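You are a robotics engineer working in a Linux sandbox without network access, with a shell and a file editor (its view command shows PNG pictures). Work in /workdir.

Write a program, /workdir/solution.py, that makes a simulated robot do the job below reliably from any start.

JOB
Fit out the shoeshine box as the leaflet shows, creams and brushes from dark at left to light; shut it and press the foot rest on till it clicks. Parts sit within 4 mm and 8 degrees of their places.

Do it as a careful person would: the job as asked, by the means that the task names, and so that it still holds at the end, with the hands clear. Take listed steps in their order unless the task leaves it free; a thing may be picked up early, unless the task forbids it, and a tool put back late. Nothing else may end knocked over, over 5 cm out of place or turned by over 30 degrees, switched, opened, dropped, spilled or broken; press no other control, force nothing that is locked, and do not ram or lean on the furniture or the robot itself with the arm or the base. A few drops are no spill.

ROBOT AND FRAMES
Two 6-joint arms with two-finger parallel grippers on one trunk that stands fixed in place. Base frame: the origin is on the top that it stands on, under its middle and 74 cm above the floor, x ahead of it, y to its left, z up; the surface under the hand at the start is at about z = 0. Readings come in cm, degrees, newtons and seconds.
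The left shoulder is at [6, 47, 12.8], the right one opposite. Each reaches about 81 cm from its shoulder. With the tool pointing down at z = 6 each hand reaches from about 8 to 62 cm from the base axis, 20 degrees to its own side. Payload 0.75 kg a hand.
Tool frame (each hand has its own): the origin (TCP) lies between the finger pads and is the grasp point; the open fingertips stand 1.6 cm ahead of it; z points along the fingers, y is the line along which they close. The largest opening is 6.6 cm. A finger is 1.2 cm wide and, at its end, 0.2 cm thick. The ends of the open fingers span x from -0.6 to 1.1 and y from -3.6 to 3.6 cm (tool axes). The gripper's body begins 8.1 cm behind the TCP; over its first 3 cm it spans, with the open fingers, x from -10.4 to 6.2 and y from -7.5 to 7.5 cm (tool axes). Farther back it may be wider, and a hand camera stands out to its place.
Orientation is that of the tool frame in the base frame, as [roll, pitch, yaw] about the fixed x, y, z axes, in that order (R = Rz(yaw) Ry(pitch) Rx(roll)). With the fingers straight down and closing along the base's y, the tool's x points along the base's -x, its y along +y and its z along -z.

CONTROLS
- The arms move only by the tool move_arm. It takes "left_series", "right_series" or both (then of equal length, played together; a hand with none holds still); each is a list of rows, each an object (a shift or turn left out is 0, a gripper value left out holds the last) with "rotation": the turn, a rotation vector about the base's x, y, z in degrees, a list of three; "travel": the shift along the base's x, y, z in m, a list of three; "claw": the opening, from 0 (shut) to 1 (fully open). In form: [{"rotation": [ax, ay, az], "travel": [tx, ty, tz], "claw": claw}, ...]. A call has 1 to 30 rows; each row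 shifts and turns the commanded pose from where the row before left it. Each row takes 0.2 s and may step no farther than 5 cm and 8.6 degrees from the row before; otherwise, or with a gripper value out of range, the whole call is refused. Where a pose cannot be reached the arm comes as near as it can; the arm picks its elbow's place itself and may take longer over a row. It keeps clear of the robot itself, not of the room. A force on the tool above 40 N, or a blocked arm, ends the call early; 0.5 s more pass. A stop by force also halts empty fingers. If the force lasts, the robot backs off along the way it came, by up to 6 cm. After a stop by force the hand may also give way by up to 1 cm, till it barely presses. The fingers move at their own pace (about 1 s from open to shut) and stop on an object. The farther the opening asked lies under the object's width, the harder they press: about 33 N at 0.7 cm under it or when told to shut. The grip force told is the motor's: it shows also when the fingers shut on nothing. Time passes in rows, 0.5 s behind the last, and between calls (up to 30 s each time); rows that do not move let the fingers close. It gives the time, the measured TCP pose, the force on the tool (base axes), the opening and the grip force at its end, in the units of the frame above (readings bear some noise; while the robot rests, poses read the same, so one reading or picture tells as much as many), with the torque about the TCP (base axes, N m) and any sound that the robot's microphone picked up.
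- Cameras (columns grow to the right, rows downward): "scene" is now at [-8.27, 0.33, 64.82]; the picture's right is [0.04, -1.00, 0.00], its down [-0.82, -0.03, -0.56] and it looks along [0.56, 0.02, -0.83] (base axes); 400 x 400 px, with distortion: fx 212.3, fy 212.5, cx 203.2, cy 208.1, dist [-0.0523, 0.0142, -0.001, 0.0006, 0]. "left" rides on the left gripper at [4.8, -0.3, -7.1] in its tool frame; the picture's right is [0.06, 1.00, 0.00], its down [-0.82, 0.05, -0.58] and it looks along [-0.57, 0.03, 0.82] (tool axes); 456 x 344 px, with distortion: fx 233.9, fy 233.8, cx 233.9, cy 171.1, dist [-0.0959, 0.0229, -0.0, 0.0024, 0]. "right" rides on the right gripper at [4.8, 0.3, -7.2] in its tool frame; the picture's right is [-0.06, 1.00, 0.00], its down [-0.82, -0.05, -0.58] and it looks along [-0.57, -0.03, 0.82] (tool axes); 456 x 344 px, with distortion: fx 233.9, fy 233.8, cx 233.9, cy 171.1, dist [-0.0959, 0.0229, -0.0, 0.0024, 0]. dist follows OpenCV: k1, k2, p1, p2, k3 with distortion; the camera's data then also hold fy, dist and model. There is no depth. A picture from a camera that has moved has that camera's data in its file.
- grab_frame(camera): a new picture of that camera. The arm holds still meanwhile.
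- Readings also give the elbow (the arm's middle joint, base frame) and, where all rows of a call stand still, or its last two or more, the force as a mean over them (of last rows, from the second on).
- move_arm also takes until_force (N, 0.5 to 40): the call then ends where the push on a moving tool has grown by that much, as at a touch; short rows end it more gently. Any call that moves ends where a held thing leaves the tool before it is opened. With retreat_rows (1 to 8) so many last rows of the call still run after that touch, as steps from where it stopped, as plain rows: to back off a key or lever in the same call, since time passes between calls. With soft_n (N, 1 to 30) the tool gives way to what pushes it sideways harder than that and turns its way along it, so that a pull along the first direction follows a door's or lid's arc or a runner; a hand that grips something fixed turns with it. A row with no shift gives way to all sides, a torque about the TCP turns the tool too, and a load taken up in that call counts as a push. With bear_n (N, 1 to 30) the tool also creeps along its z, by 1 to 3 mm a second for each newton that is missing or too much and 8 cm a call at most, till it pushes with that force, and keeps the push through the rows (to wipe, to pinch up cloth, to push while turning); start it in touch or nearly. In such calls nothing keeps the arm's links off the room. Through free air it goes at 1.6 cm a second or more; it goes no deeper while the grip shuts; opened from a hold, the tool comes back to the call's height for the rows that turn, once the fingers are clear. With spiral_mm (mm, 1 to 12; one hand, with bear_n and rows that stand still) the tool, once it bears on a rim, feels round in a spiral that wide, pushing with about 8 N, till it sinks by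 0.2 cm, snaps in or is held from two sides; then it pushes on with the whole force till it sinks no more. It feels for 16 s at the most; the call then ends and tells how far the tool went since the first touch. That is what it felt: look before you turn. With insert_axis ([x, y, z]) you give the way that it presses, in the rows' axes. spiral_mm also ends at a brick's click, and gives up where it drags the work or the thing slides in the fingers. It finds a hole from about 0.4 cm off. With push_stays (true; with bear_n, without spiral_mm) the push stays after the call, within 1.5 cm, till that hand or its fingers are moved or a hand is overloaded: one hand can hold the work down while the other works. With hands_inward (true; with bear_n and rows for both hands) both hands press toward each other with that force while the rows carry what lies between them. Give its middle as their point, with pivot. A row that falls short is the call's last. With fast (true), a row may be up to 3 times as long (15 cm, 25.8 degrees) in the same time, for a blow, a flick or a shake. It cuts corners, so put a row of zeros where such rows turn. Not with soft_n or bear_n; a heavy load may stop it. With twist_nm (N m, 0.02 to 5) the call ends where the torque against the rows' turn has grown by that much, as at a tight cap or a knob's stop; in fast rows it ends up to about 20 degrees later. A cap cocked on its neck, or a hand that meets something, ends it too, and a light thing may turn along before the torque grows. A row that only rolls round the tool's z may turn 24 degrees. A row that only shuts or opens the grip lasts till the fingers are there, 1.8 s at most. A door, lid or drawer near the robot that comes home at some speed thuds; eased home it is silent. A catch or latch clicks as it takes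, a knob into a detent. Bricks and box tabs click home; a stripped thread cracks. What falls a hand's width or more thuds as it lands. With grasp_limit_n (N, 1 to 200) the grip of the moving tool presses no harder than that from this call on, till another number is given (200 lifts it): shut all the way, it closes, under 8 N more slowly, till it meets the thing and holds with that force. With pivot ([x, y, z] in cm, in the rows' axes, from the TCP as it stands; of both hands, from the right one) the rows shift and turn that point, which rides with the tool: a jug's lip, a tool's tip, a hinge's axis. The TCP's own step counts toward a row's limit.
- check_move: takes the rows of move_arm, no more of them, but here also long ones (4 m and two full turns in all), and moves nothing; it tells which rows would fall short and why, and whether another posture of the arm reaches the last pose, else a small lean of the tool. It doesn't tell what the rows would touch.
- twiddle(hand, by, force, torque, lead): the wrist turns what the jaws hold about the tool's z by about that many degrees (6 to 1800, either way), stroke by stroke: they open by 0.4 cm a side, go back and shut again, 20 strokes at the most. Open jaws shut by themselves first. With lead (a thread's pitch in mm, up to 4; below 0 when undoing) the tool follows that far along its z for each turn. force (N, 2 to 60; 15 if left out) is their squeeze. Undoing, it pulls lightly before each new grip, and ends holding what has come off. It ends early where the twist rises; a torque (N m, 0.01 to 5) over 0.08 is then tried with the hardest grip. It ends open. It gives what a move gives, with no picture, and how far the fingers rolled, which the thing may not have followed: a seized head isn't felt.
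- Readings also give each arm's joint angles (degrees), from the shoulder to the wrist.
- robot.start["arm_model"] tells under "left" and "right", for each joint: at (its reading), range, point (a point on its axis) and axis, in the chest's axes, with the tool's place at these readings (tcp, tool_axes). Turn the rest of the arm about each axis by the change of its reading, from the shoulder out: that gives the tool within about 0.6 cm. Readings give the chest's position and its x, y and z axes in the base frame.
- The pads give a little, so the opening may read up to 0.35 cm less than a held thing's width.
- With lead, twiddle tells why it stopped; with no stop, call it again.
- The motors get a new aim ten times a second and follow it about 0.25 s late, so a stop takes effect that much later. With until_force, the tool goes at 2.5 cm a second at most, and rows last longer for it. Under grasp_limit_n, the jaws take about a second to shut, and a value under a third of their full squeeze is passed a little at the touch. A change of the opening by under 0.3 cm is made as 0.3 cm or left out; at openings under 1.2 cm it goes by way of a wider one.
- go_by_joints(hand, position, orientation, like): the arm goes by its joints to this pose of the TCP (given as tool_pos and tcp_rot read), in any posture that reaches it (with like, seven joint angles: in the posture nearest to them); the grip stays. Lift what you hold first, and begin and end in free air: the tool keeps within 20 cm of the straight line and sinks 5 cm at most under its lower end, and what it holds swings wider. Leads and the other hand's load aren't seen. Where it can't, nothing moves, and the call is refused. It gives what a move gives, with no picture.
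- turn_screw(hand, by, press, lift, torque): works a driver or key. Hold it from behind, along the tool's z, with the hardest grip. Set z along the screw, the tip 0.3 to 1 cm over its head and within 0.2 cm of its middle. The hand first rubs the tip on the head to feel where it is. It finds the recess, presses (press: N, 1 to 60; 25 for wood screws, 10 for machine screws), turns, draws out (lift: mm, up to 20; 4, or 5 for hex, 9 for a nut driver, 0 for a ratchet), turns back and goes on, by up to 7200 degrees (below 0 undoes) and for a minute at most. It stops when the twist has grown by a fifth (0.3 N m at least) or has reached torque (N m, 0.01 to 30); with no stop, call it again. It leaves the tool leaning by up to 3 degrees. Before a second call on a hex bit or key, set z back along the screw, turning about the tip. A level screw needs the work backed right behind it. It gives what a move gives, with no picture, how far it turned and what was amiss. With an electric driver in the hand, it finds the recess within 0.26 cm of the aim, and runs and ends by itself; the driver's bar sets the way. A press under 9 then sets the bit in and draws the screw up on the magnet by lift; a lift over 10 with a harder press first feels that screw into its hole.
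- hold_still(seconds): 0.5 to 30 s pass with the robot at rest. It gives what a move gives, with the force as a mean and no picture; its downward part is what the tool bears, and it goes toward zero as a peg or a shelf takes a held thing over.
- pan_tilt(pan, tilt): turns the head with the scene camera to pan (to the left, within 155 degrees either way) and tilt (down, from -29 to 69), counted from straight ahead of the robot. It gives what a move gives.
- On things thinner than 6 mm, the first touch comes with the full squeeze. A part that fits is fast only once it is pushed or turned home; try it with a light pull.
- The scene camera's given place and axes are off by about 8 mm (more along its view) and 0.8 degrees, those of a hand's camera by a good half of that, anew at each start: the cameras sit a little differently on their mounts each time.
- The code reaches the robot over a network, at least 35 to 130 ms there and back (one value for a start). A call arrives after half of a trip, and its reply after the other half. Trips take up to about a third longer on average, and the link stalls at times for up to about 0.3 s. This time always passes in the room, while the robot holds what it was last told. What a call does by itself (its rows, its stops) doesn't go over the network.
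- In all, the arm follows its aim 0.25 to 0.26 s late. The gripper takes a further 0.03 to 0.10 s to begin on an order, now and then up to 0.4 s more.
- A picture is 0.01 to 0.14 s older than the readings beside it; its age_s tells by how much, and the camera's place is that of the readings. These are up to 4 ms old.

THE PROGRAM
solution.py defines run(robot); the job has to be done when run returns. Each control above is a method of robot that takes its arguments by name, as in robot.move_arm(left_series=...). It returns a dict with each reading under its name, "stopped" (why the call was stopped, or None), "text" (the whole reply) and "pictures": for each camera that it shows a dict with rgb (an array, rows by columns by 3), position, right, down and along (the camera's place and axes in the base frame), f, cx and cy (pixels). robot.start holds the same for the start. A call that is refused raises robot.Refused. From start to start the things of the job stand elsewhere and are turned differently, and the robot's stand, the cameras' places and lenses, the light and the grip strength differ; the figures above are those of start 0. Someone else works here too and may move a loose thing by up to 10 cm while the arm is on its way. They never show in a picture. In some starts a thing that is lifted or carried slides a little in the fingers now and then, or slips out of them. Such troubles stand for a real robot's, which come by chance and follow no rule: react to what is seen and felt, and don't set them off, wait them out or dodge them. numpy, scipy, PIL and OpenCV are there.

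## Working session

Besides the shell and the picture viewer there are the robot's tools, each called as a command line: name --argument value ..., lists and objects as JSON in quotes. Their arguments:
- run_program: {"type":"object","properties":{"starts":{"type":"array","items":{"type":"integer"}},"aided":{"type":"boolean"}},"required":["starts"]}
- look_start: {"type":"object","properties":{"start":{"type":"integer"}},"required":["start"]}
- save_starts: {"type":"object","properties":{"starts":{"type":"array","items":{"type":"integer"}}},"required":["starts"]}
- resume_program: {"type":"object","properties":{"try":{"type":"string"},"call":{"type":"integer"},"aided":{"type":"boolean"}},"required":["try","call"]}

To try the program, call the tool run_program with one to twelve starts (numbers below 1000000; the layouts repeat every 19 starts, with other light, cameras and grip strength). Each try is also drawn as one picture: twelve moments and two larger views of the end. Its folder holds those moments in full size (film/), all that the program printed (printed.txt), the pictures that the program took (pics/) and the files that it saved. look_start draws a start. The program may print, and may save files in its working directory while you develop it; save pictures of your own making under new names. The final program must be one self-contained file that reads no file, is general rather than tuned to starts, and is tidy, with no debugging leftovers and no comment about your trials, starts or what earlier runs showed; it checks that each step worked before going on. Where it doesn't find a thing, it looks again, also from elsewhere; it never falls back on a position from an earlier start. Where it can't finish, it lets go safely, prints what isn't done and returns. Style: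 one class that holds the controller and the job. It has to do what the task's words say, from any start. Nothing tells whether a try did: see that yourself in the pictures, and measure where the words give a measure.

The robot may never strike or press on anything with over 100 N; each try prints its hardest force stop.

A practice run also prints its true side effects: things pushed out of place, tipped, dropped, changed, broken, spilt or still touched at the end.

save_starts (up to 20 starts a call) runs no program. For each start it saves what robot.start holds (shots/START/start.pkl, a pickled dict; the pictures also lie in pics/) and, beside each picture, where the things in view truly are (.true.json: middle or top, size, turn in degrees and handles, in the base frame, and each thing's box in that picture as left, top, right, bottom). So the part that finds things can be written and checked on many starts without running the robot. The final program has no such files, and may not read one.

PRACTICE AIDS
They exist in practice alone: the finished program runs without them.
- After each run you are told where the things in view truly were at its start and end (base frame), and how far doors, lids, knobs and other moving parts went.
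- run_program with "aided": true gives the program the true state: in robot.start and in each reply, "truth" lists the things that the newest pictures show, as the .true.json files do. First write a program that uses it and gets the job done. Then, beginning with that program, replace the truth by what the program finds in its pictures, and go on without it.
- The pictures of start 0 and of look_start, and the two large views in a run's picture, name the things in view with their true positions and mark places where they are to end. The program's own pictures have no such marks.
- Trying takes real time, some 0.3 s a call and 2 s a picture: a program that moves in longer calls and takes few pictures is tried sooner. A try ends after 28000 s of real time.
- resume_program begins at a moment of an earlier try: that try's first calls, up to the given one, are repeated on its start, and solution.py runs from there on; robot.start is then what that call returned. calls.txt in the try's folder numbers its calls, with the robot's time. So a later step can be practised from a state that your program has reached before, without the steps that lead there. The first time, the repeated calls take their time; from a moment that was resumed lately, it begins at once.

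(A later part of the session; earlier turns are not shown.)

```bash
cd /workdir && cat src/h_skill.py | tail -n +301
```

```text
        """Lower a part that has room around its seat; False if it has slid too far in the fingers."""
        arm, drop, planned = thing.parent, release[2, 3], thing.local
        for height in (4, 1.3):
            self.glide(arm, self.aim(thing, step, release, drop + height))
            self.look_with_both(arm, thing)
            if not self.still_fits(thing, step, release, planned):
                return self.withdraw(thing, step)
        overhang = apply(self.place_of(thing), thing.body.centre) - apply(arm.pose, PINCH)
        self.settle(arm, shifted(self.aim(thing, step, release, drop + 0.1), SWING * overhang[0] * (1, 1, 0)))
        return True

    def withdraw(self, thing, step):
        """Lift a held part clear of its seat again."""
        self.lift(thing.parent, max(self.rise_for(step) - self.heights(thing, step).min(), 1))
        self.loosen(thing, self.stray(thing))
        self.look_with_both(thing.parent, thing)
        return False

    def work_in(self, thing, step, release):
        """Get a part into its groove or hole, or False if it slides; further tries aim a little to the side."""
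        planned = thing.local
        for attempt in range(4):
            aside = turn(2, self.random.uniform(0, 360)) @ X * 0.06 * attempt
            if self.feel_in(thing, step, shifted(release, aside)):
                return True
            if self.tilt(thing, step, release) > 8 or not self.still_fits(thing, step, release, planned):
                return self.withdraw(thing, step)
        self.withdraw(thing, step)
        raise RuntimeError(f"the {thing.kind} does not go in")

    def tilt(self, thing, step, release):
        return angle_between(self.place_of(thing)[:3, 2], (self.seat_of(step) @ release)[:3, 2])

    def feel_in(self, thing, step, release):
        """Wiggle a part down under a light push; tells whether it went in."""
        arm, gate, drop = thing.parent, HANDLING[thing.kind].gate, release[2, 3]
        self.glide(arm, self.aim(thing, step, release, gate + 1.5))
        self.look_with_both(arm, thing)
        if self.tilt(thing, step, release) > 8:
            return False
        self.glide(arm, self.aim(thing, step, release, gate + 1.0))
        self.nudge(arm, (self.aim(thing, step, release, gate + 0.6) - arm.pose)[:3, 3] * 0.7)
        push, stalls, inside, heights = 0.0, 0, False, self.heights(thing, step)
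        while stalls < (2 if inside else 5) and not (inside and heights.mean() < drop + 0.35):
            depth = min(PUSH, max(heights.mean() - drop, 0) + (0.2 if inside else 0.8))
            twirl = min(stalls, 2) * (-1) ** stalls * np.degrees(0.06 / max(*thing.body.half[:2], 2))
            self.wiggle(arm, self.aim(thing, step, release, heights.mean() - depth + push), twirl)
            progress = heights.mean() - self.heights(thing, step).mean()
            push, stalls = max(depth - progress, 0), stalls + (progress < 0.3)
            if not inside and (self.heights(thing, step).max() < gate + 0.35 or progress < 0.3):
                self.jostle(thing)
                self.look_with_both(arm, thing)
                if self.tilt(thing, step, release) > 8 or not thing.quality and stalls > 2:
                    return False
            heights = self.heights(thing, step)
            wedged = stalls > 1 and heights.max() < gate - 0.35 and heights.min() < gate - 1.2
            inside |= bool(thing.quality) and (heights.max() < max(gate - 0.65, 0.25) or wedged)
        if push > heights.mean() - drop + 0.3:
            self.nudge(arm, (push - heights.mean() + drop) * Z)
        self.jostle(thing)
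        return inside

    def unsettle(self, thing, home=False):
        """A part that has been let go may have shifted; one in a groove or hole may stick, but stays once home."""
        if HANDLING[thing.kind].gate:
            self.loosen(thing, (0.05 if home else 1) * spread((0.15, 0.15, 0.4, 1.5, 1.5, 1.5)))
        else:
            self.loosen(thing, spread((0.2, 0.2, 0.03, 0.3, 0.3, 2)))

    def let_go(self, thing, step, release):
        """Open the fingers and lift them clear; the part is expected to sink onto its seat."""
        arm, (_, support, place) = thing.parent, STEPS[step]
        clear = self.aim(thing, step, release, self.rise_for(step))
        local = inv(self.seat_of(step)) @ self.place_of(thing)
        slack = at(*local[:2, 3], 0, np.degrees(np.arctan2(local[1, 0], local[0, 0])))
        seated = place if HANDLING[thing.kind].gate else place @ slack
        opening = self.opening_for(arm.pose, arm.width + 0.1, self.bodies(thing))
        arm.held, thing.step = None, step
        self.reset(thing, self.thing(support), seated, np.zeros((6, 6)))
        self.unsettle(thing)
        self.set_opening(arm, opening)
        self.lift(arm, (clear - arm.pose)[2, 3])
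        self.look_with_both(arm, thing)

    def point_at(self, thing, spot, depth):
        """Bring shut fingertips just over a spot of a thing; gives the arm, which has room to push this deep."""
        leans = turn(2, np.arange(0, 360, 20))[:, None] @ turn(1, 180 - np.arange(0, 50, 7))
        leans = (leans.reshape(-1, 1, 3, 3) @ turn(2, np.arange(0, 360, 30))).reshape(-1, 3, 3)
        tools = pose(leans, apply(self.place_of(thing), spot)[0]) @ at(*-TIP)
        costs = np.array([reach_cost(arm, [shifted(tools, h * Z) for h in (0.8, 4)], 1, self.bodies(thing), (0.1, 1))
                          + posture_cost(solve(arm, shifted(tools, -depth * Z))) for arm in self.arms])
        costs += 0.05 * angle_between(leans[:, :, 2], -Z) + self.whim(costs)
        if np.isinf(costs.min()):
            raise RuntimeError(f"no way to press on the {thing.kind}")
        side, k = np.unravel_index(costs.argmin(), costs.shape)
        arm, tool = self.arms[side], inv(self.place_of(thing)) @ tools[k]
        self.draw_back(arm)
        self.park(arm.other)
        self.set_opening(arm, 2)
        self.travel(arm, solve(arm, shifted(self.place_of(thing) @ tool, 4 * Z)))
        self.look(arm.eye, thing)
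        self.set_opening(arm, 0)
        for height in (1.5, 0.5):
            self.glide(arm, shifted(self.place_of(thing) @ tool, height * Z))
        return arm

    def press(self, thing, spot, depth):
        """Push straight down on a spot of a thing, till it clicks or by some depth."""
        arm, pushed = self.point_at(thing, spot, depth), -0.5
        while pushed < depth and not self.clicked:
            self.nudge(arm, -0.5 * Z)
            pushed += 0.5
        self.nudge(arm, (pushed + 4) * Z)
        self.loosen(thing, spread((0.05, 0.05, 0.4, 1.5, 1.5, 0.5)))
        self.loosen(self.thing("box"), spread((0.15, 0.15, 0, 0, 0, 0.6)))

    # --------------------------------------------------------------- the job

    def offset(self, thing, step):
        """The shift of a part's middle from its place on a seat, and its turn."""
        turns = HANDLING[thing.kind].turns
        T = inv(self.seat_of(step)) @ self.place_of(thing) @ turns
        T = T[np.argmax(T[:, 0, 0])]
        T = T @ flip_toward(thing.body, T, at())
        return apply(T, thing.body.centre)[0] - thing.body.centre, twist(T)[3:] * (1, 1, len(turns) == 1)

    def misplacement(self, thing):
        """How far a part is off its seat, as a share of what is allowed."""
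        shift, turned = self.offset(thing, thing.step)
        return max(norm(shift * (1, 1, 0.8)) / (0.45 if HANDLING[thing.kind].gate else 0.3), norm(turned) / 7)

    def part_at(self, step):
        """The part that has been put on a step's seat or has fallen onto it, if any."""
        kind, support, _ = STEPS[step]
        for thing in [thing for thing in self.things if thing.kind == kind and thing.parent is None]:
            shift, turned = self.offset(thing, step)
            if norm(shift[:2]) < 0.8 and shift[2] < max(HANDLING[kind].gate - 0.3, 0.3) and norm(turned) < 12:
                base, thing.step = self.thing(support), step
                self.reset(thing, base, inv(self.place_of(base)) @ thing.local, 0.1 * self.stray(thing))
        return next((thing for thing in self.things if thing.step == step), None)

    def sits_well(self, thing):
        """Whether a part is seen on its seat; if not at once, it is looked at from elsewhere."""
        sights = 0
        for attempt in range(3):
            sights += bool(thing.quality)
            if thing.quality and self.misplacement(thing) < 1:
                return True
            if attempt < 2:
                self.unsettle(thing)
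                self.go_and_see(self.seat_of(thing.step)[:3, 3] + thing.body.centre, thing)
        if not sights:
            self.forget(thing)
            raise RuntimeError(f"the {thing.kind} is not on its seat")
        return self.misplacement(thing) < 1

    def see_home(self, thing):
        """Check a part that has been let go; press it down if it sticks, or if it has to click."""
        well = self.sits_well(thing)
        heights = self.heights(thing, thing.step)
        if thing.kind == "foot rest" and heights.max() < 0.9:
            if not self.clicked:
                self.press(thing, np.array([0, 0, 2.1]), 5.5)
            if not self.clicked:
                raise RuntimeError("the foot rest has not clicked")
            well = True
        elif not well and heights.mean() > 0.3 and heights.max() < HANDLING[thing.kind].gate - 0.1:
            end = foot_corners(thing.body)[heights.argmax()] * (0, 0.5 * ("divider" in thing.kind), 0)
            self.press(thing, end + 2 * thing.body.centre * Z, heights.max() + 1.5)
            thing.quality = None
            well = self.sits_well(thing)
        off = self.misplacement(thing)
        if well or self.setbacks >= 2 * off:
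            return
        if off > 3 or np.isfinite(self.plan_pick(thing, thing.step, self.place_of(thing)).cost):
            thing.step = None
            raise RuntimeError(f"the {thing.kind} does not sit right")

    def inspect(self, steps):
        """Look the parts of some steps over once more; a step whose part has shifted is taken up again."""
        parts, box = [thing for thing in self.things if thing.step in steps], self.place_of(self.thing("box"))
        for thing in parts:
            self.unsettle(thing, home=True)
        for side in (-7, 7):
            self.go_and_see(apply(box, np.array([0, side, 4]))[0])
        self.done -= {thing.step for thing in parts if self.misplacement(thing) > 1.2}

    def do_step(self, step):
        thing = self.part_at(step)
        if thing is None:
            held = [arm.held for arm in self.arms if arm.held]
            thing = held[0] if held else self.fetch(step)
            self.deliver(thing, step)
        self.see_home(thing)
        self.done.add(step)
        if self.inspections and self.done >= set(self.inspections[0]):
            self.inspect(self.inspections.pop(0))

    def recover(self):
        """Get the hands clear and find out where things are."""
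        if len(self.things) == 1:
            self.raise_arms()
        for arm in sorted(self.arms, key=lambda each: each.held is not None):
            self.draw_back(arm)
        for arm in sorted(self.arms, key=lambda each: each.held is not None):
            self.park(arm)
        if not self.surveyed:
            return self.survey()
        for thing in self.things[1:]:
            if thing.step is None:
                self.loosen(thing, 0.1 * self.stray(thing))
        if self.reached_for:
            self.forget(self.reached_for)
            self.reached_for = None
        self.look(self.head)
        self.take_stock()

    def work(self):
        in_order = False
        while len(self.done) < len(STEPS):
            try:
                if not in_order or self.in_doubt():
                    self.recover()
                in_order = False
                self.do_step(min(set(range(len(STEPS))) - self.done))
                in_order, self.setbacks = True, 0
            except self.troubles as trouble:
                print("Setback:", trouble)
                in_order, self.setbacks = False, self.setbacks + 1
                if self.setbacks > SETBACKS:
                    return

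    def withdraw_hands(self):
        """Set down whatever is still held, and bring both hands clear."""
        for _ in range(3):
            try:
                for arm in self.arms:
                    self.draw_back(arm)
                for arm in self.arms:
                    if arm.held:
                        self.set_down(arm)
                        self.draw_back(arm)
                for arm in self.arms:
                    self.park(arm)
                return
            except self.troubles as trouble:
                print("Setback:", trouble)

    def report(self):
        offsets = {thing.step: self.offset(thing, thing.step) for thing in self.things
                   if thing.step in self.done and not thing.parent.lost and self.misplacement(thing) < 1.3}
        for step, (kind, _, _) in enumerate(STEPS):
            if step not in offsets:
                print(f"Not done: the {kind} is not in its place.")
        if len(offsets) == len(STEPS):
            shifts, turns = np.array([offsets[step] for step in range(len(STEPS))]).swapaxes(0, 1)
            measures = {"mm aside": 10 * norm(shifts[:, :2]), "mm high": 10 * shifts[:, 2], "degrees": norm(turns)}
            print("Done. The worst offsets seen: " + ", ".join(
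                f"{values.max():.1f} {name} ({STEPS[values.argmax()][0]})" for name, values in measures.items()))

    def run(self):
        self.work()
        self.withdraw_hands()
        self.report()


def run(robot):
    ShoeshineJob(robot).run()
```

```bash
cd /workdir && cat src/e_plan.py; cat src/a_geo.py
```

```text
# ---------------------------------------------------------------- planning

def handling(turns, pinches, gate=0.0, entries=((0, 0),), drops=(0.1,), tilts=(0,), awkward=np.inf):
    """How a kind of part is handled.

    turns: in how many ways, about its z, it may be put in; only round parts have a choice.
    pinches: the places where it can be held.
    gate: the height over its seat at which it enters a groove or hole.
    entries: ways to pass the box's rim with room to spare, as a shift away from the wall and a turn.
    drops, tilts: the heights and the tilts about y at which it may be let go; it lands toward its tilt.
    awkward: the cost of a plan from which on the part is first set down in a better place."""
    releases = [(pose(turn(1, tilt), (-0.02 * tilt, 0, drop + 2 * np.radians(abs(tilt)))),
                 drop * (0.3 if gate else 1) + 0.04 * abs(tilt))
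                for drop in drops for tilt in tilts]
    return SimpleNamespace(turns=pose(turn(2, np.arange(turns) * 360 / turns)), pinches=pinches,
                           gate=gate, entries=entries, releases=releases, awkward=awkward)


def pinch(axis, width, ys, zs, cost=0.0, xs=(0,), depth=0.0):
    """Points where the fingers close along a part's axis, their tips reaching this much deeper than usual."""
    return SimpleNamespace(axis=axis, width=width, points=spots(xs, ys, zs), cost=cost, depth=depth)


FALLEN = 3.0  # the cost of a pinch that is meant for a part that has fallen over
JAR = handling(24, [pinch(0, 4.7, [0], [4.3], 0.1), pinch(0, 4.64, [0], [2.4]), pinch(0, 4.64, [0], [0.9], FALLEN)],
               drops=(0.1, 0.5))
BRUSH = handling(1, [pinch(0, 4, (-3.6, -2.4, -1.2, 0, 1.2, 2.4, 3.6), [2.7]),
                     pinch(2, 3.4, (-3, 0, 3), [1.7], FALLEN)],
                 drops=(0.1, 0.5, 0.9), tilts=(0, -3, 3, -6, 6, -9, 9))
HANDLING = {
    "long divider": handling(1, [pinch(0, 0.6, (-10.5, -9, -7.5, -6.5, 6.5, 7.5, 9, 10.5), (2, 2.8)),
                                 pinch(2, 4, (-10, -6.5, -2, 2, 6.5, 10), [2], FALLEN)],
                             gate=4.1, entries=((0, -15), (0, 15)), drops=(0.1, 1.5)),
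    "short divider": handling(1, [pinch(0, 0.6, (-2.6, -1.3, 0, 1.3, 2.6), (2, 2.8)),
                                  pinch(2, 4, (-2, 0, 2), [2], FALLEN, (-0.55, 0.55))],
                              gate=4.1, entries=((0.7, 0),), drops=(0.1, 1.5)),
    "black cream": JAR, "brown cream": JAR, "white cream": JAR,
    "black brush": BRUSH, "cream brush": BRUSH,
    "lid": handling(1, [pinch(0, 4, (-1, 0, 1), [2.8])], gate=0.55, drops=(0,), awkward=1.5),
    "foot rest": handling(1, [pinch(0, 4, (-2.6, -1.8), [1.1]), pinch(0, 5.1, [2.3], [1.85], 1.2, depth=1),
                              pinch(0, 5.1, [2.3], [1.85], 1.4, depth=0.4),
                              pinch(2, 2.1, (0, 2), [1.05], FALLEN, (-1.1, 0, 1.1))],
                          gate=1.05, drops=(0.3,)),
    "dauber": handling(24, [pinch(0, 2.5, [0], [6.9]), pinch(0, 1.2, [0], [4], 0.5)], gate=2.2, drops=(0, 0.7)),
    "shoe horn": handling(1, [pinch(1, 0.4, [0], (3.5, 5, 6.5, 8, 9.2)), pinch(0, 3, (-0.65, 0.65), [2], FALLEN),
                              *(pinch(0, width, (-0.65, 0.65), [z], FALLEN + 1)
                                for z, width in ((0.8, 3), (4.5, 2.8), (6.5, 2.45), (8.5, 2.1)))],
                          gate=3.2, drops=(0, 1.2)),
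}
# The leaflet's steps: the part, what it sits on, and its place there.
STEPS = (
    ("long divider", "box", at(0, 0, 0.8)),
    ("short divider", "box", at(-3.9, -4, 0.8, 90)),
    ("short divider", "box", at(-3.9, 4, 0.8, 90)),
    ("short divider", "box", at(3.9, 0, 0.8, 90)),
    ("black cream", "box", at(-3.9, -8, 0.8)),
    ("brown cream", "box", at(-3.9, 0, 0.8)),
    ("white cream", "box", at(-3.9, 8, 0.8)),
    ("black brush", "box", at(3.9, -6.1, 0.8)),
    ("cream brush", "box", at(3.9, 6.1, 0.8)),
    ("lid", "box", at(0, 0, 6.85)),
    ("foot rest", "lid", at(0, 0, 4.45)),
    ("dauber", "box", at(-3.2, 14.9, 0.8)),
    ("dauber", "box", at(3.2, 14.9, 0.8)),
    ("shoe horn", "box", at(0, -14.85, 0.8)),
)
LID_STEP = [kind for kind, _, _ in STEPS].index("lid")
LARGE = ("board", "leaflet", "box", "lid")
WANTED = Counter(["board", "leaflet", "box"] + [kind for kind, _, _ in STEPS])

LOWEST = np.array([-170, -60, 27, -168, 12, -168])
HIGHEST = np.array([170, 67, 150, 168, 108, 168])
EASY = np.array([10, 6, 14, 15, 15, 15])  # a joint this far inside its range costs nothing
LEVERS = np.array([1, 1, 0.8, 0.35, 0.35, 0.25])  # cm that the hand moves for a degree
ARM_ROOM, PALM_ROOM = (1.0, 3.0), (0.7, 2.2)  # the least room, and ample room
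STANDOFF = 6.0
HANDOVER_COST = 2.5
# How the hand may differ from a true grasp, and at what cost.
SKEWS = ([(at(yaw=side * angle), cost) for angle, cost in ((0, 0), (5, 1), (10, 3), (15, 6)) for side in (-1, 1)][1:]
         + [(pose(turn(axis, angle), 0.4 * Z), 4.0) for axis in (0, 1) for angle in (-8, 8)])


def strain(room, least, ample):
    """Nothing with ample room, 1 with the least that is allowed, infinite below that."""
    return np.where(room < least, np.inf, (np.maximum(ample - room, 0) / (ample - least)) ** 2)


def posture_cost(q):
    return strain(np.minimum(q - LOWEST, HIGHEST - q), 0, EASY).sum(-1)


def in_range(q, start):
    """Whether joint angles keep to their ranges, or at least get no worse than at the start."""
    return ((q > np.minimum(LOWEST - 5, start - 1)) & (q < np.maximum(HIGHEST + 3, start + 1))).all(-1)


def arm_clearance(obstacles, upper, fore):
    return np.minimum(clearance(obstacles, upper, UPPER_BALLS, ARM_ROOM[1]),
                      clearance(obstacles, fore, FORE_BALLS, ARM_ROOM[1]))


def reach_cost(arm, stations, width, obstacles, finger_room):
    """The cost of the worst of some tool poses, for many such sets (the first index is the station's)."""
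    q = solve(arm, np.array(stations))
    leaps = np.abs(np.diff(q, axis=0)).max((0, 2), initial=0) > 45
    costs = posture_cost(q) + np.where(leaps, np.inf, 0)
    width = np.broadcast_to(width, q.shape[1])
    for angles, cost in zip(q, costs):
        left = np.isfinite(costs).all(0)
        cost[left] += strain(arm_clearance(obstacles, *links(arm, angles[left])[:2]), *ARM_ROOM)
        for room in (PALM_ROOM, finger_room):
            left = np.isfinite(costs).all(0)
            balls = PALM_BALLS if room is PALM_ROOM else finger_balls(width[left])
            cost[left] += strain(clearance(obstacles, links(arm, angles[left])[2], balls, room[1]), *room)
    return costs.max(0)


@lru_cache(maxsize=None)
def grasps(kind):
    """Tool poses in the part's frame that hold it, with their widths and costs."""
    poses, widths, costs, body = [], [], [], SHAPES[kind]
    for hold in HANDLING[kind].pinches:
        facing = np.roll(np.eye(3), hold.axis - 1, 0) @ turn(1, np.arange(0, 360, 10))
        for point in hold.points:
            for flip in (0, 180):
                poses += list(pose(facing @ turn(2, flip), point) @ at(*(hold.depth * Z - PINCH)))
                widths += [hold.width] * len(facing)
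                costs += [hold.cost + 0.08 * norm(point - body.centre)] * len(facing)
    poses, widths, costs, itself = np.array(poses), np.array(widths), np.array(costs), [(body, at())]
    keep = ((clearance(itself, poses, finger_balls(widths + 0.7), 1) > 0.25)
            & (clearance(itself, poses, PALM_BALLS, 2) > 1))
    return SimpleNamespace(poses=poses[keep], widths=widths[keep], costs=costs[keep])


@lru_cache(maxsize=None)
def all_grasps(kind):
    """The same for each of the turns in which the part may be put in."""
    table, turns = grasps(kind), HANDLING[kind].turns
    return SimpleNamespace(poses=(turns[:, None] @ table.poses).reshape(-1, 4, 4),
                           widths=np.tile(table.widths, len(turns)), costs=np.tile(table.costs, len(turns)))


def varied(poses, costs, count, gap=2.5):
    """The indices of some cheap tool poses that differ from each other."""
    return spaced(apply(poses, np.array([PINCH, PINCH, PINCH, (2, 0, -6)])).reshape(-1, 12), costs, count, gap)


def backed(T, length):
    return T @ at(z=-length)


def picking_cost(arm, tools, widths, obstacles, rise):
    """For each tool pose, the least cost of picking there, and the pose, a little askew if need be."""
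    best, where = np.full(len(tools), np.inf), tools.copy()
    pinches = apply(tools, PINCH[None])[:, 0]
    for skew, extra in SKEWS:
        k = np.nonzero(best > extra)[0]
        T = shifted(skew @ shifted(tools[k], -pinches[k]), pinches[k])
        stations = [T, backed(T, STANDOFF / 2), backed(T, STANDOFF), shifted(T, rise * Z)]
        cost = extra + reach_cost(arm, stations, widths[k] + 0.6, obstacles, (0.15, 0.9))
        left = np.isfinite(cost)  # fingers that come in a little low must not shut on the part's stand
        cost[left] += 5 * strain(clearance(obstacles, T[left], finger_balls(widths[k][left]), 0.7), 0, 0.7)
        better = cost < best[k]
        best[k[better]], where[k[better]] = cost[better], T[better]
    return best, where


def placing_cost(arm, kind, seat, rise, grips, widths, obstacles):
    """For each grip, the least cost of putting the part on its seat, and the pose to let go in."""
    turns = HANDLING[kind].turns
    best, where = np.full(len(grips), np.inf), np.zeros((len(grips), 4, 4))
    for release, extra in HANDLING[kind].releases:
        tools = ((release @ turns)[:, None] @ grips).reshape(-1, 4, 4)
        stations = [seat @ shifted(tools, height * Z) for height in np.array([0, 0.4, 1]) * (rise - release[2, 3])]
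        cost = extra + reach_cost(arm, stations, np.tile(widths + 0.4, len(turns)), obstacles, (0.05, 0.6))
        cost = cost.reshape(len(turns), -1)
        better = cost.min(0) < best
        best[better], where[better] = cost.min(0)[better], (release @ turns)[cost.argmin(0)][better]
    return best, where


def sharing_cost(grip, width, others, widths):
    """The cost of a second hand taking hold beside a first that then draws back."""
    first = [(body, backed(grip, back)) for back in (0, STANDOFF)
             for body in (fingers_shape(round(width + 1, 1)), link_shape(PALM))]
    cost = np.zeros(len(others))
    for back in (0, STANDOFF):
        left = np.isfinite(cost)
        cost[left] += strain(clearance(first, backed(others[left], back), PALM_BALLS, 3.5), 1.5, 3.5)
        left = np.isfinite(cost)
        fingers = finger_balls(widths[left] + 1.2)
        cost[left] += strain(clearance(first, backed(others[left], back), fingers, 1.5), 0.5, 1.5)
    return cost


@lru_cache(maxsize=None)
def sharing_row(kind, k):
    """For each grasp of a kind, the cost of sharing the part with grasp k."""
    table, every = grasps(kind), all_grasps(kind)
    costs = sharing_cost(table.poses[k], table.widths[k], every.poses, every.widths)
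    return costs.reshape(-1, len(table.poses)).min(0)


def relay_cost(kind, onward):
    """For each grasp, the cost of handing over to another hand whose grasps cost this much."""
    table = grasps(kind)
    rows = [onward[k] + sharing_row(kind, k) for k in varied(table.poses, onward, 12, 4)]
    return HANDOVER_COST + table.costs + np.min(rows + [np.full(len(onward), np.inf)], 0)


@lru_cache(maxsize=1)
def attitudes():
    return Rotation.random(1500, random_state=0).as_matrix()


def meeting(body, giver, grip, taker, other, places, obstacles):
    """The least cost of a hand-over at one of some places, and the part's pose there."""
    parts = pose(attitudes()[:, None], places).reshape(-1, 4, 4) @ at(*-(grip[:3, 3] + other[:3, 3]) / 2)
    sides = [(arm, np.array([parts @ G, backed(parts @ G, STANDOFF)])) for arm, G in ((giver, grip), (taker, other))]
    ease = 0.02 * parts[:, 2, 3] + 0.002 * angle_between(parts[:, :3, 2], Z)
    few = np.argsort(ease + sum(posture_cost(solve(arm, tools)).sum(0) for arm, tools in sides))[:150]
    cost = ease[few] + sum(reach_cost(arm, tools[:, few], WIDEST, obstacles, (3, 5)) for arm, tools in sides)
    cost += strain(clearance(obstacles, parts[few], outline(body), 4), 2, 4)
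    return cost.min(), parts[few[cost.argmin()]]


def viewpoints(mount, target, distances, tilts):
    """Tool poses from which the hand's camera has a point in the free part of its picture."""
    toward = turn(2, np.arange(0, 360, 20))[:, None] @ turn(1, 180 - np.array(tilts))
    eyes = pose(toward, target).reshape(-1, 1, 4, 4) @ pose(position=-np.outer(distances, Z))
    return eyes.reshape(-1, 1, 4, 4) @ pose(turn(2, np.arange(0, 360, 20)) @ turn(0, -15)) @ inv(mount)


def resample(points, lengths, shares):
    along = np.r_[0, np.cumsum(lengths + 1e-9)]
    return np.stack([np.interp(shares * along[-1], along, column) for column in points.T], -1)


def best_route(arm, routes, load, obstacles):
    """Of some routes through joint space with the same ends, the roomiest short one."""
    lengths = norm(np.diff(routes, axis=1) * LEVERS)
    count = int(lengths.sum(1).max() / 2.5) + 8
    q = np.array([resample(route, steps, np.linspace(0, 1, count)) for route, steps in zip(routes, lengths)])
    upper, fore, tool = links(arm, q)
    cost = 0.02 * lengths.sum(1) + np.where(in_range(q, q[0, 0]).all(1), 0, np.inf)
    for room, least, ample in ((arm_clearance(obstacles, upper, fore), 1.2, ARM_ROOM[1]),
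                               (clearance(obstacles, tool, PALM_BALLS, 4), 1.5, 4),
                               (clearance(obstacles, tool, load, 4), 1.5, 4)):
        least = min(least, room[0, [0, -1]].min() - 0.2)
        cost += strain(room, least, ample).mean(1) * lengths.sum(1) * 0.5
    return routes[cost.argmin()] if np.isfinite(cost.min()) else None
"""Fit out the shoeshine box with two arms.

Lengths are in cm and angles in degrees; poses are 4 x 4 matrices. One Kalman
filter holds the poses of all things and the errors of the arms and cameras.
It is fed by fitting the edges of small solid models to the pictures. Grasps,
hand-overs and paths are searched against the same models.
"""
from collections import Counter
from functools import lru_cache
from types import SimpleNamespace

import cv2
import numpy as np
from scipy.linalg import block_diag
from scipy.spatial import ConvexHull
from scipy.spatial.transform import Rotation

HANDS = ("left", "right")
X, Y, Z = np.eye(3)


# ---------------------------------------------------------------- geometry

def pose(rotation=np.eye(3), position=(0, 0, 0)):
    rotation, position = np.asarray(rotation, float), np.asarray(position, float)
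    T = np.zeros(np.broadcast_shapes(rotation.shape[:-2], position.shape[:-1]) + (4, 4))
    T[..., :3, :3], T[..., :3, 3], T[..., 3, 3] = rotation, position, 1
    return T


def turn(axis, degrees):
    """Rotation matrices about the coordinate axis 0, 1 or 2."""
    angle = np.radians(degrees)
    R = np.zeros(np.shape(angle) + (3, 3))
    i, j = (axis + 1) % 3, (axis + 2) % 3
    R[..., axis, axis] = 1
    R[..., i, i] = R[..., j, j] = np.cos(angle)
    R[..., j, i], R[..., i, j] = np.sin(angle), -np.sin(angle)
    return R


def at(x=0.0, y=0.0, z=0.0, yaw=0.0):
    return pose(turn(2, yaw), (x, y, z))


def inv(T):
    R = np.swapaxes(T[..., :3, :3], -1, -2)
    return pose(R, -(R @ T[..., :3, 3:])[..., 0])


def apply(T, points):
    return points @ np.swapaxes(T[..., :3, :3], -1, -2) + T[..., None, :3, 3]


def shifted(T, step):
    return pose(position=step) @ T


def motion(v):
    """The pose of a small motion: a shift and a rotation vector."""
    return pose(Rotation.from_rotvec(v[3:], degrees=True).as_matrix(), v[:3])


def twist(T):
    return np.r_[T[:3, 3], Rotation.from_matrix(T[:3, :3]).as_rotvec(degrees=True)]


def adjoint(T):
    """Carries small motions from the frame T to the frame that T is given in."""
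    R, A = T[:3, :3], np.zeros((6, 6))
    A[:3, :3] = A[3:, 3:] = R
    A[:3, 3:] = np.radians(np.cross(T[:3, 3], R.T).T)
    return A


def spread(doubt, frame=at()):
    """The covariance of small motions whose parts are independent in the given frame."""
    root = adjoint(frame) * np.array(doubt)
    return root @ root.T


def unit(v):
    return v / np.maximum(norm(v), 1e-9)[..., None]


def norm(v):
    return np.linalg.norm(v, axis=-1)


def angle_between(a, b):
    return np.degrees(np.arccos(np.clip((unit(a) * unit(b)).sum(-1), -1, 1)))


# -------------------------------------------------------------- kinematics

CRANK = 11.23  # the elbow sits this far ahead of the upper arm's beam


def arm_geometry(model, chest):
    """The shoulder's place and the lengths of the links; the listed third joint does not move."""
    points = np.array(model["point"])
    return SimpleNamespace(shoulder=points[1] + chest, upper=norm(points[3] - points[1]),
                           fore=norm(points[5] - points[3]), hand=norm(model["tcp"] - points[5]))


def links(arm, q):
    """Poses of the upper arm, the forearm and the tool for joint angles q."""
    R1 = turn(2, q[..., 0]) @ turn(1, q[..., 1])
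    R2 = R1 @ turn(1, q[..., 2] - 90)
    R3 = R2 @ turn(0, q[..., 3]) @ turn(1, q[..., 4]) @ turn(0, q[..., 5]) @ turn(1, 90)
    elbow = arm.shoulder + arm.upper * R1 @ turn(1, CRANK)[:, 2]
    tip = elbow + arm.fore * R2[..., 0] + arm.hand * R3[..., 2]
    return pose(R1, arm.shoulder), pose(R2, elbow), pose(R3, tip)


def solve(arm, T):
    """Joint angles for tool poses, with the elbow up and the wrist bent down."""
    wrist = T[..., :3, 3] - arm.hand * T[..., :3, 2] - arm.shoulder
    azimuth = np.degrees(np.arctan2(wrist[..., 1], wrist[..., 0]))
    cosine = (norm(wrist) ** 2 - arm.upper ** 2 - arm.fore ** 2) / (2 * arm.upper * arm.fore)
    bend = np.arccos(np.clip(cosine, -1, 1))
    slope = (np.arctan2(norm(wrist[..., :2]), wrist[..., 2])
             - np.arctan2(arm.fore * np.sin(bend), arm.upper + arm.fore * np.cos(bend)))
    shoulder, elbow = np.degrees(slope) - CRANK, np.degrees(bend) + CRANK
    forearm = turn(2, azimuth) @ turn(1, shoulder + elbow - 90)
    M = np.swapaxes(forearm, -1, -2) @ T[..., :3, :3] @ turn(1, -90)
    hand = (np.arctan2(M[..., 1, 0], -M[..., 2, 0]), np.arccos(np.clip(M[..., 0, 0], -1, 1)),
            np.arctan2(M[..., 0, 1], M[..., 0, 2]))
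    return np.stack([azimuth, shoulder, elbow, *np.degrees(hand)], -1)
```

```bash
cd /workdir && ls runs | tail -15; ls runs/054_start142; cat runs/054_start142/printed.txt; tail -60 runs/054_start142/calls.txt | cut -c1-220; cat dev/fall.py | head -60; cat dev/h2.py; cat src/z_dev.py
```

```text
053_start137
053_start80
053_start99
054_start141
054_start142
054_start143
054_start144
054_start145
054_start146
054_start147
054_start148
054_start149
054_start150
054_start151
054_start156
calls.txt
film
film.png
pics
printed.txt
solution.py
Setback: not where it was: foot rest
Setback: no free way for the left arm
Setback: no free way for the left arm
Setback: no free way for the left arm
Setback: no free way for the left arm
Setback: no free way for the left arm
Setback: no free way for the left arm
Setback: no free way for the left arm
Setback: no free way for the left arm
Setback: no free way for the left arm
Setback: no free way for the left arm
Not done: the foot rest is not in its place.
Not done: the dauber is not in its place.
Not done: the dauber is not in its place.
Not done: the shoe horn is not in its place.
487 886.6 s move_arm
488 887.4 s move_arm
489 888.6 s move_arm
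490 890.3 s move_arm
491 890.4 s grab_frame
492 894.7 s move_arm
493 899.5 s move_arm
494 899.5 s grab_frame
495 899.8 s grab_frame
496 901.1 s move_arm
497 901.2 s grab_frame
498 901.4 s grab_frame
499 902.5 s move_arm
500 903.3 s move_arm
501 907.0 s move_arm
502 907.1 s grab_frame
503 907.4 s grab_frame
504 911.3 s move_arm
505 911.3 s grab_frame
506 911.6 s grab_frame
507 912.7 s move_arm
508 913.9 s move_arm
509 915.4 s move_arm
510 915.5 s grab_frame
511 915.7 s grab_frame
512 921.0 s move_arm
513 921.8 s move_arm
514 928.4 s move_arm
515 930.0 s move_arm
516 930.0 s grab_frame
517 930.6 s grab_frame
518 935.2 s move_arm
519 935.3 s grab_frame
520 936.5 s move_arm
521 939.5 s move_arm
522 939.6 s grab_frame
523 945.4 s move_arm
524 945.5 s grab_frame
525 957.7 s move_arm
526 959.2 s move_arm
527 959.3 s grab_frame
528 970.0 s move_arm
529 974.0 s move_arm
530 974.1 s grab_frame
531 974.3 s grab_frame
532 976.1 s move_arm
533 976.1 s grab_frame
534 977.7 s move_arm
535 978.5 s move_arm
536 979.3 s move_arm
537 980.0 s move_arm
538 981.7 s move_arm
539 983.5 s move_arm
540 983.6 s grab_frame
541 996.4 s move_arm
542 997.7 s move_arm
543 999.9 s move_arm
544 1000.9 s move_arm
545 1003.1 s move_arm
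546 1006.3 s move_arm
# fall.py STEP[,STEP] N : share of fallen poses near the box that cannot be picked
src=open('/workdir/dev/dry.py').read().split('_p=print')[0]
exec(src)
def scene(step,n=4):
    j=Dry(Fake(n)); j.n=n; j.out=''; j.pics=0; j.room=[9,0,9,0]; j.now=0; j.pressing=False; j.survey()
    for s,(kind,support,place) in enumerate(STEPS[:step]):
        t=next(t for t in j.things if t.kind==kind and t.step is None); t.step=s; t.parent=j.thing(support); t.local=place
    return j,next(t for t in j.things if t.kind==STEPS[step][0] and t.step is None)
def falls(j,t,N,seed=0):
    r=np.random.default_rng(seed); M=500
    P=shifted(pose(turn(2,r.uniform(0,360,M)))@r.choice(rests_of(t.kind),M),np.c_[r.uniform(36,62,M),r.uniform(-26,34,M),np.full(M,.9)])
    obs=j.bodies(t)[2:]
    g=gap_between(obs,t.body,P,3); c=apply(inv(j.place_of(j.thing('box')))@P,t.body.centre[None])[:,0]
    inside=(np.abs(c[:,0])<8.4)&(np.abs(c[:,1])<12.9)
    return P[(g>0.02)&~inside][:N],g[(g>0.02)&~inside][:N]
if __name__=='__main__':
  for step in map(int,sys.argv[1].split(',')):
    j,t=scene(step); P,g=falls(j,t,int(sys.argv[2])); t0=time.time()
    c=np.array([j.plan_pick(t,None,T).cost for T in P]); bad=np.isinf(c)
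    print(step,t.kind,'no pick %d/%d'%(bad.sum(),len(P)),'| gap<1: %d/%d'%(bad[g<1].sum(),(g<1).sum()),'%.0fs'%(time.time()-t0),flush=True)
    if V:
        for T,x in zip(P[bad],g[bad]): print('   ',apply(T,t.body.centre)[0].round(1),'zaxis',T[:3,2].round(1),'gap %.1f'%x)
__name__='x'
exec(open('/workdir/dev/fall.py').read())
j,t=scene(13)
R=[R for R in rests_of('shoe horn') if abs(R[2,1])>.9][0]; a=np.degrees(np.arctan2(R[1,2],R[0,2]))
for c,yaw in (((40.8,18.0),176),((40.6,17.1),213)):
    T=pose(turn(2,yaw-a))@R; T=shifted(T,np.array([*c,1.1])-apply(T,t.body.centre)[0]); p=j.plan_pick(t,13,T)
    print(c,yaw,'gap %.2f'%gap_between(j.bodies(t)[2:],t.body,T[None],3)[0],'way %.1f'%p.cost,apply(p.grip,PINCH)[0].round(1),desc(T@p.tool))


# DEV HOOKS
import pickle, time, traceback, os, builtins
np.set_printoptions(precision=2, suppress=True, linewidth=200)
J=ShoeshineJob
LOG=[]; MOVES=[]
OUT=open('dev.txt','w',buffering=1)
def P(*a): builtins.print(*a,file=OUT)
def print(*a):
    P('##',*a); builtins.print(*a)
    if 'Setback' in a[0] or 'Stopped' in a[0]: P('   at',' < '.join(f.name for f in traceback.extract_tb(a[1].__traceback__)[::-1] if f.name not in('new','f')))
class Spy:
    def __init__(s,r): s.r=r; s.start=pickle.load(open('/workdir/shots/0/start.pkl','rb')) if CKPT else r.start; s.Refused=r.Refused; s.n=0; s.last={}; s.pic=None; s.clock=0; s.dropped=set(); s.fuse=None; s.rng=np.random.default_rng(int(abs(np.sum(s.start['pictures']['scene']['position']))*1e4))
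    def __getattr__(s,k):
        def f(**kw):
            job=s.job; hand=k=='move_arm' and next(iter(kw))[:-7]; arm=hand and job.arms[HANDS.index(hand)]; forced=False
            if arm and arm.held and job.now in DROPS and job.now not in s.dropped and 'travel' in kw[hand+'_series'][0]:
                rows=[dict(x) for x in kw[hand+'_series']]; s.fuse=s.fuse if s.fuse is not None else int(s.rng.integers(3,19))
                if s.fuse<len(rows):
                    rows=rows[:s.fuse+3]; rows[s.fuse]['claw']=min((arm.width+.9)/WIDEST,1); s.r.move_arm(**{hand+'_series':rows}); s.n+=1
                    kw={hand+'_series':[{'claw':0}]}; s.dropped.add(job.now); s.fuse=None; forced=True
                else: s.fuse-=len(rows)
            s.n+=1; r=getattr(s.r,k)(**kw)
            if forced: r['stopped']='forced drop'
            s.clock=r.get('clock',s.clock)
            if k=='grab_frame': s.pic=r
            else:
                s.last=r
                extra=[l for l in r['text'].split('\n') if not l.startswith(('clock','left_','right_','chest','head')) and 'joints allow' not in l and 'stops so far' not in l and 'hardest press' not in l]
                if r['stopped'] or extra: P('  !!',s.n,k,r['stopped'],' | '.join(extra)[:300],[r[h+'_wrist_force'] for h in HANDS])
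            return r
        return f
def wrap(name,after=None,before=None):
    old=getattr(J,name)
    def new(self,*a,**k):
        if before: before(self,*a,**k)
        r=old(self,*a,**k)
        if after: after(self,r,*a,**k)
        return r
    setattr(J,name,new)
def bname(t): return next((k for k,v in {**SHAPES,**{'+'+k:v for k,v in STANDS.items()}}.items() if v is t.body),'*'+t.kind)
def unname(n): return STANDS[n[1:]] if n[0]=='+' else shape(SHAPES[n[1:]].solids+STANDS[n[1:]].solids) if n[0]=='*' else SHAPES[n]
def rel(s,t):
    T=s.place_of(t)
    try: S=s.seat_of(s.now)
    except RuntimeError: return twist(T)
    return twist(inv(S)@T) if norm(S[:3,3]-T[:3,3])<12 else twist(T)
def after_look(self,cam,eye,last=None,keen=False):
    r=self.robot.pic
    LOG.append(dict(n=self.robot.n,eye=eye.name,C=self.place_of(eye),pic={k:v for k,v in r['pictures'][eye.name].items() if k!='rgb'},truth=r.get('truth'),last=last and last.kind,step=self.now,
        things=[(t.kind,bname(t),self.place_of(t),t.quality) for t in self.things],
        arms=[(a.angles,a.width,a.pose,a.fore_pose,a.upper_pose,a.errors,a.reading) for a in self.arms]))
    b=[t.quality for t in self.things if t.kind=='box']; d=lambda q: q if q is None else '%.2f'%q
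    P('  look',self.robot.n,eye.name,'box',b and d(b[0]),'|',last and 'q '+str(d(last.quality)),last and rel(self,last),'bad:',[t.kind for t in self.things[1:] if t.quality==0 and t.kind not in('stand','leaflet')])
def desc(T): return 'p%s z%s cam%s'%(T[:3,3].round(1),T[:3,2].round(2),T[:3,0].round(1))
def save(self):
    r=self.robot; self.robot=None; tr=self.troubles; self.troubles=None; N=[t for t in self.nodes if hasattr(t,'body')]; B=[t.body for t in N]; names=[bname(t) for t in N]
    L=[a.lens.image for a in self.arms]
    for a in self.arms: a.lens.image=None
    for t,n in zip(N,names): t.body=n
    pickle.dump(self.__dict__,open('ckpt%d.pkl'%r.n,'wb'))
    for t,b in zip(N,B): t.body=b
    for a,l in zip(self.arms,L): a.lens.image=l
    self.robot=r; self.troubles=tr
def before_step(self,step):
    self.now=step; P('STEP',step,STEPS[step][0],'call',self.robot.n,'clock',self.robot.clock,'cpu',round(time.process_time())); save(self)
    if step>LAST: raise KeyboardInterrupt
J.now=0
wrap('look',after_look); wrap('do_step',before=before_step)
wrap('recover',before=lambda s: (P('RECOVER',s.robot.n),s.surveyed and save(s)))
wrap('adopt',lambda s,r,e,t,f: P(' adopt',s.robot.n,e.name,t.kind,twist(s.place_of(t)).round(1),'q%.2f g%.1f sh%.2f sc%.0f'%(f.quality,f.seen.gain,f.seen.share,f.score) if hasattr(f,'quality') else 'together sc%.0f c%s tilt %.0f TRUE %s'%(f.score,apply(f.place,t.body.centre)[0].round(1),angle_between(f.place[:3,2],Z),[(x['centre'],x['tilt']) for x in s.robot.pic.get('truth') or [] if x['name'].split()[-1]==t.kind.split()[-1] and norm(x['centre']-apply(f.place,t.body.centre)[0])<5])))
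wrap('spot_again',lambda s,r,*a: r is not None and P('  hint',r.round(1)))
_work=J.work
def work(s):
    while True:
        _work(s)
        if not DROPS or len(s.done)==len(STEPS): return
        step=min(set(range(len(STEPS)))-s.done); P('SKIP',step,STEPS[step][0],s.missing()); s.withdraw_hands(); s.setbacks=0; s.inspections=[]
        if any(a.held for a in s.arms) or set(s.missing())&set(LARGE[:3]): return
        for k in s.missing():
            WANTED[k]=sum(t.kind==k for t in s.things); s.done.update(sorted(i for i,x in enumerate(STEPS) if x[0]==k and i not in s.done)[WANTED[k]-sum(x[0]==k and i in s.done for i,x in enumerate(STEPS)):])
        s.done.add(step)
        if step==9: s.done.add(10)
J.work=work
if DROPS: SETBACKS=4
wrap('forget',before=lambda s,t: P(' forget',s.robot.n,t.kind,twist(s.place_of(t)).round(1)))
wrap('survey',lambda s,r: [P(' found',t.kind,twist(s.place_of(t))[[0,1,5]].round(1),'votes %.0f'%t.votes) for t in s.things if t.kind in WANTED])
wrap('take_hold',before=lambda s,r: P(' plan',r.arm.name,'%.2f'%r.cost,desc(s.place_of(r.thing)@r.tool),solve(r.arm,s.place_of(r.thing)@r.tool).round()))
wrap('attach',lambda s,r,p,h: P(' holds',s.robot.n,p.arm.name,'width',p.arm.width,'miss',twist(h@p.grip)))
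wrap('line_up',before=lambda s,th,st,rel: P(' put',th.parent.name,twist(rel),desc(s.seat_of(st)@rel@inv(th.local)),solve(th.parent,s.seat_of(st)@rel@inv(th.local)).round()))
wrap('plan_handover',lambda s,r,th,st: P(' way %.2f'%r.cost,*((desc(inv(th.local)),'->',desc(r.grip),'at',twist(r.part).round()) if r.cost<1e9 else ())))
def after_move(tag):
    def f(s,r,arm,*a,**k):
        if arm.held and norm(s.seat_of(s.now)[:3,3]-s.place_of(arm.held)[:3,3])<12:
            P('   ',tag,s.robot.n,rel(s,arm.held),'F',s.robot.last[arm.name+'_wrist_force'],arm.width)
        elif tag=='nudge' and arm.width<.1: P('    press',s.robot.n,arm.pose[:3,3],'F',s.robot.last[arm.name+'_wrist_force'])
    return f
wrap('feel_in',lambda s,r,*a: P('  felt',r,'h %.2f'%s.heights(*a[:2]).max(),'box',twist(s.place_of(s.thing('box')))[[0,1,5]]))
wrap('sits_well',lambda s,r,t: P('  sits',r,'%.2f'%s.misplacement(t),rel(s,t)))
for _t in('wiggle','nudge','glide'): wrap(_t,after_move(_t))
wrap('drive',lambda s,r,a,path,pace: MOVES.append((s.robot.n,a.name,a.command.copy(),a.reading.copy(),a.side.copy(),a.held and a.held.kind,pace,a.lead.copy(),path[-1]-a.angles)))
wrap('set_opening',lambda s,r,a,w: w==0 and P('  shut',s.robot.n,a.name,a.width))
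def after_nudge(s,r,arm,step):
    if not arm.held: P('    nudged',s.robot.n,'by',step,'tcp',arm.pose[:3,3],'side',arm.side,'F',s.robot.last[arm.name+'_wrist_force'])
wrap('nudge',after_nudge,before=lambda s,arm,step: arm.held or P('    before',arm.pose[:3,3],'side',arm.side))
wrap('anchor',lambda s,r,a: P(' anchor',s.robot.n,a.name,a.command-a.reading,a.lead,s.robot.last[a.name+'_joint angles']))
wrap('wide_fit',lambda s,r,cam,eye,t,*a: r and t.kind in WANTED and P('  wide',s.robot.n,eye.name,t.kind,'q%.2f leap %.1f'%(r.quality,r.leap),twist(inv(inv(s.place_of(eye))@s.place_of(t))@r.pose)))
def run(robot):
    job=J(Spy(robot)); job.robot.job=job
    try:
        if CKPT:
            r=job.robot; d=job.__dict__; job.__dict__={**d,**pickle.load(open(CKPT,'rb'))}; job.troubles=d['troubles']; job.moved=job.moved if isinstance(job.moved,set) else set(); job.robot=r; r.n=int(CKPT.split('ckpt')[-1][:-4]); J.raise_arms=lambda s: None
            for t in job.nodes:
                if hasattr(t,'body'): t.body=unname(t.body)
            if not RECOVER:
                old=J.recover; J.recover=lambda s: setattr(J,'recover',old)
        if EXP: exec(open(EXP).read(),{**globals(),'job':job,'s':job}); raise KeyboardInterrupt
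        if SKIP: wrap('survey',lambda s,r: (s.done.update(SKIP),s.inspections.pop(0)))
        job.run()
    except KeyboardInterrupt: pass
    except Exception: traceback.print_exc(file=OUT); builtins.print(traceback.format_exc()[-300:])
    P('END',job.robot.n,job.robot.clock,round(time.process_time()))
    pickle.dump(LOG,open('log.pkl','wb')); pickle.dump(MOVES,open('moves.pkl','wb')); OUT.close()
```

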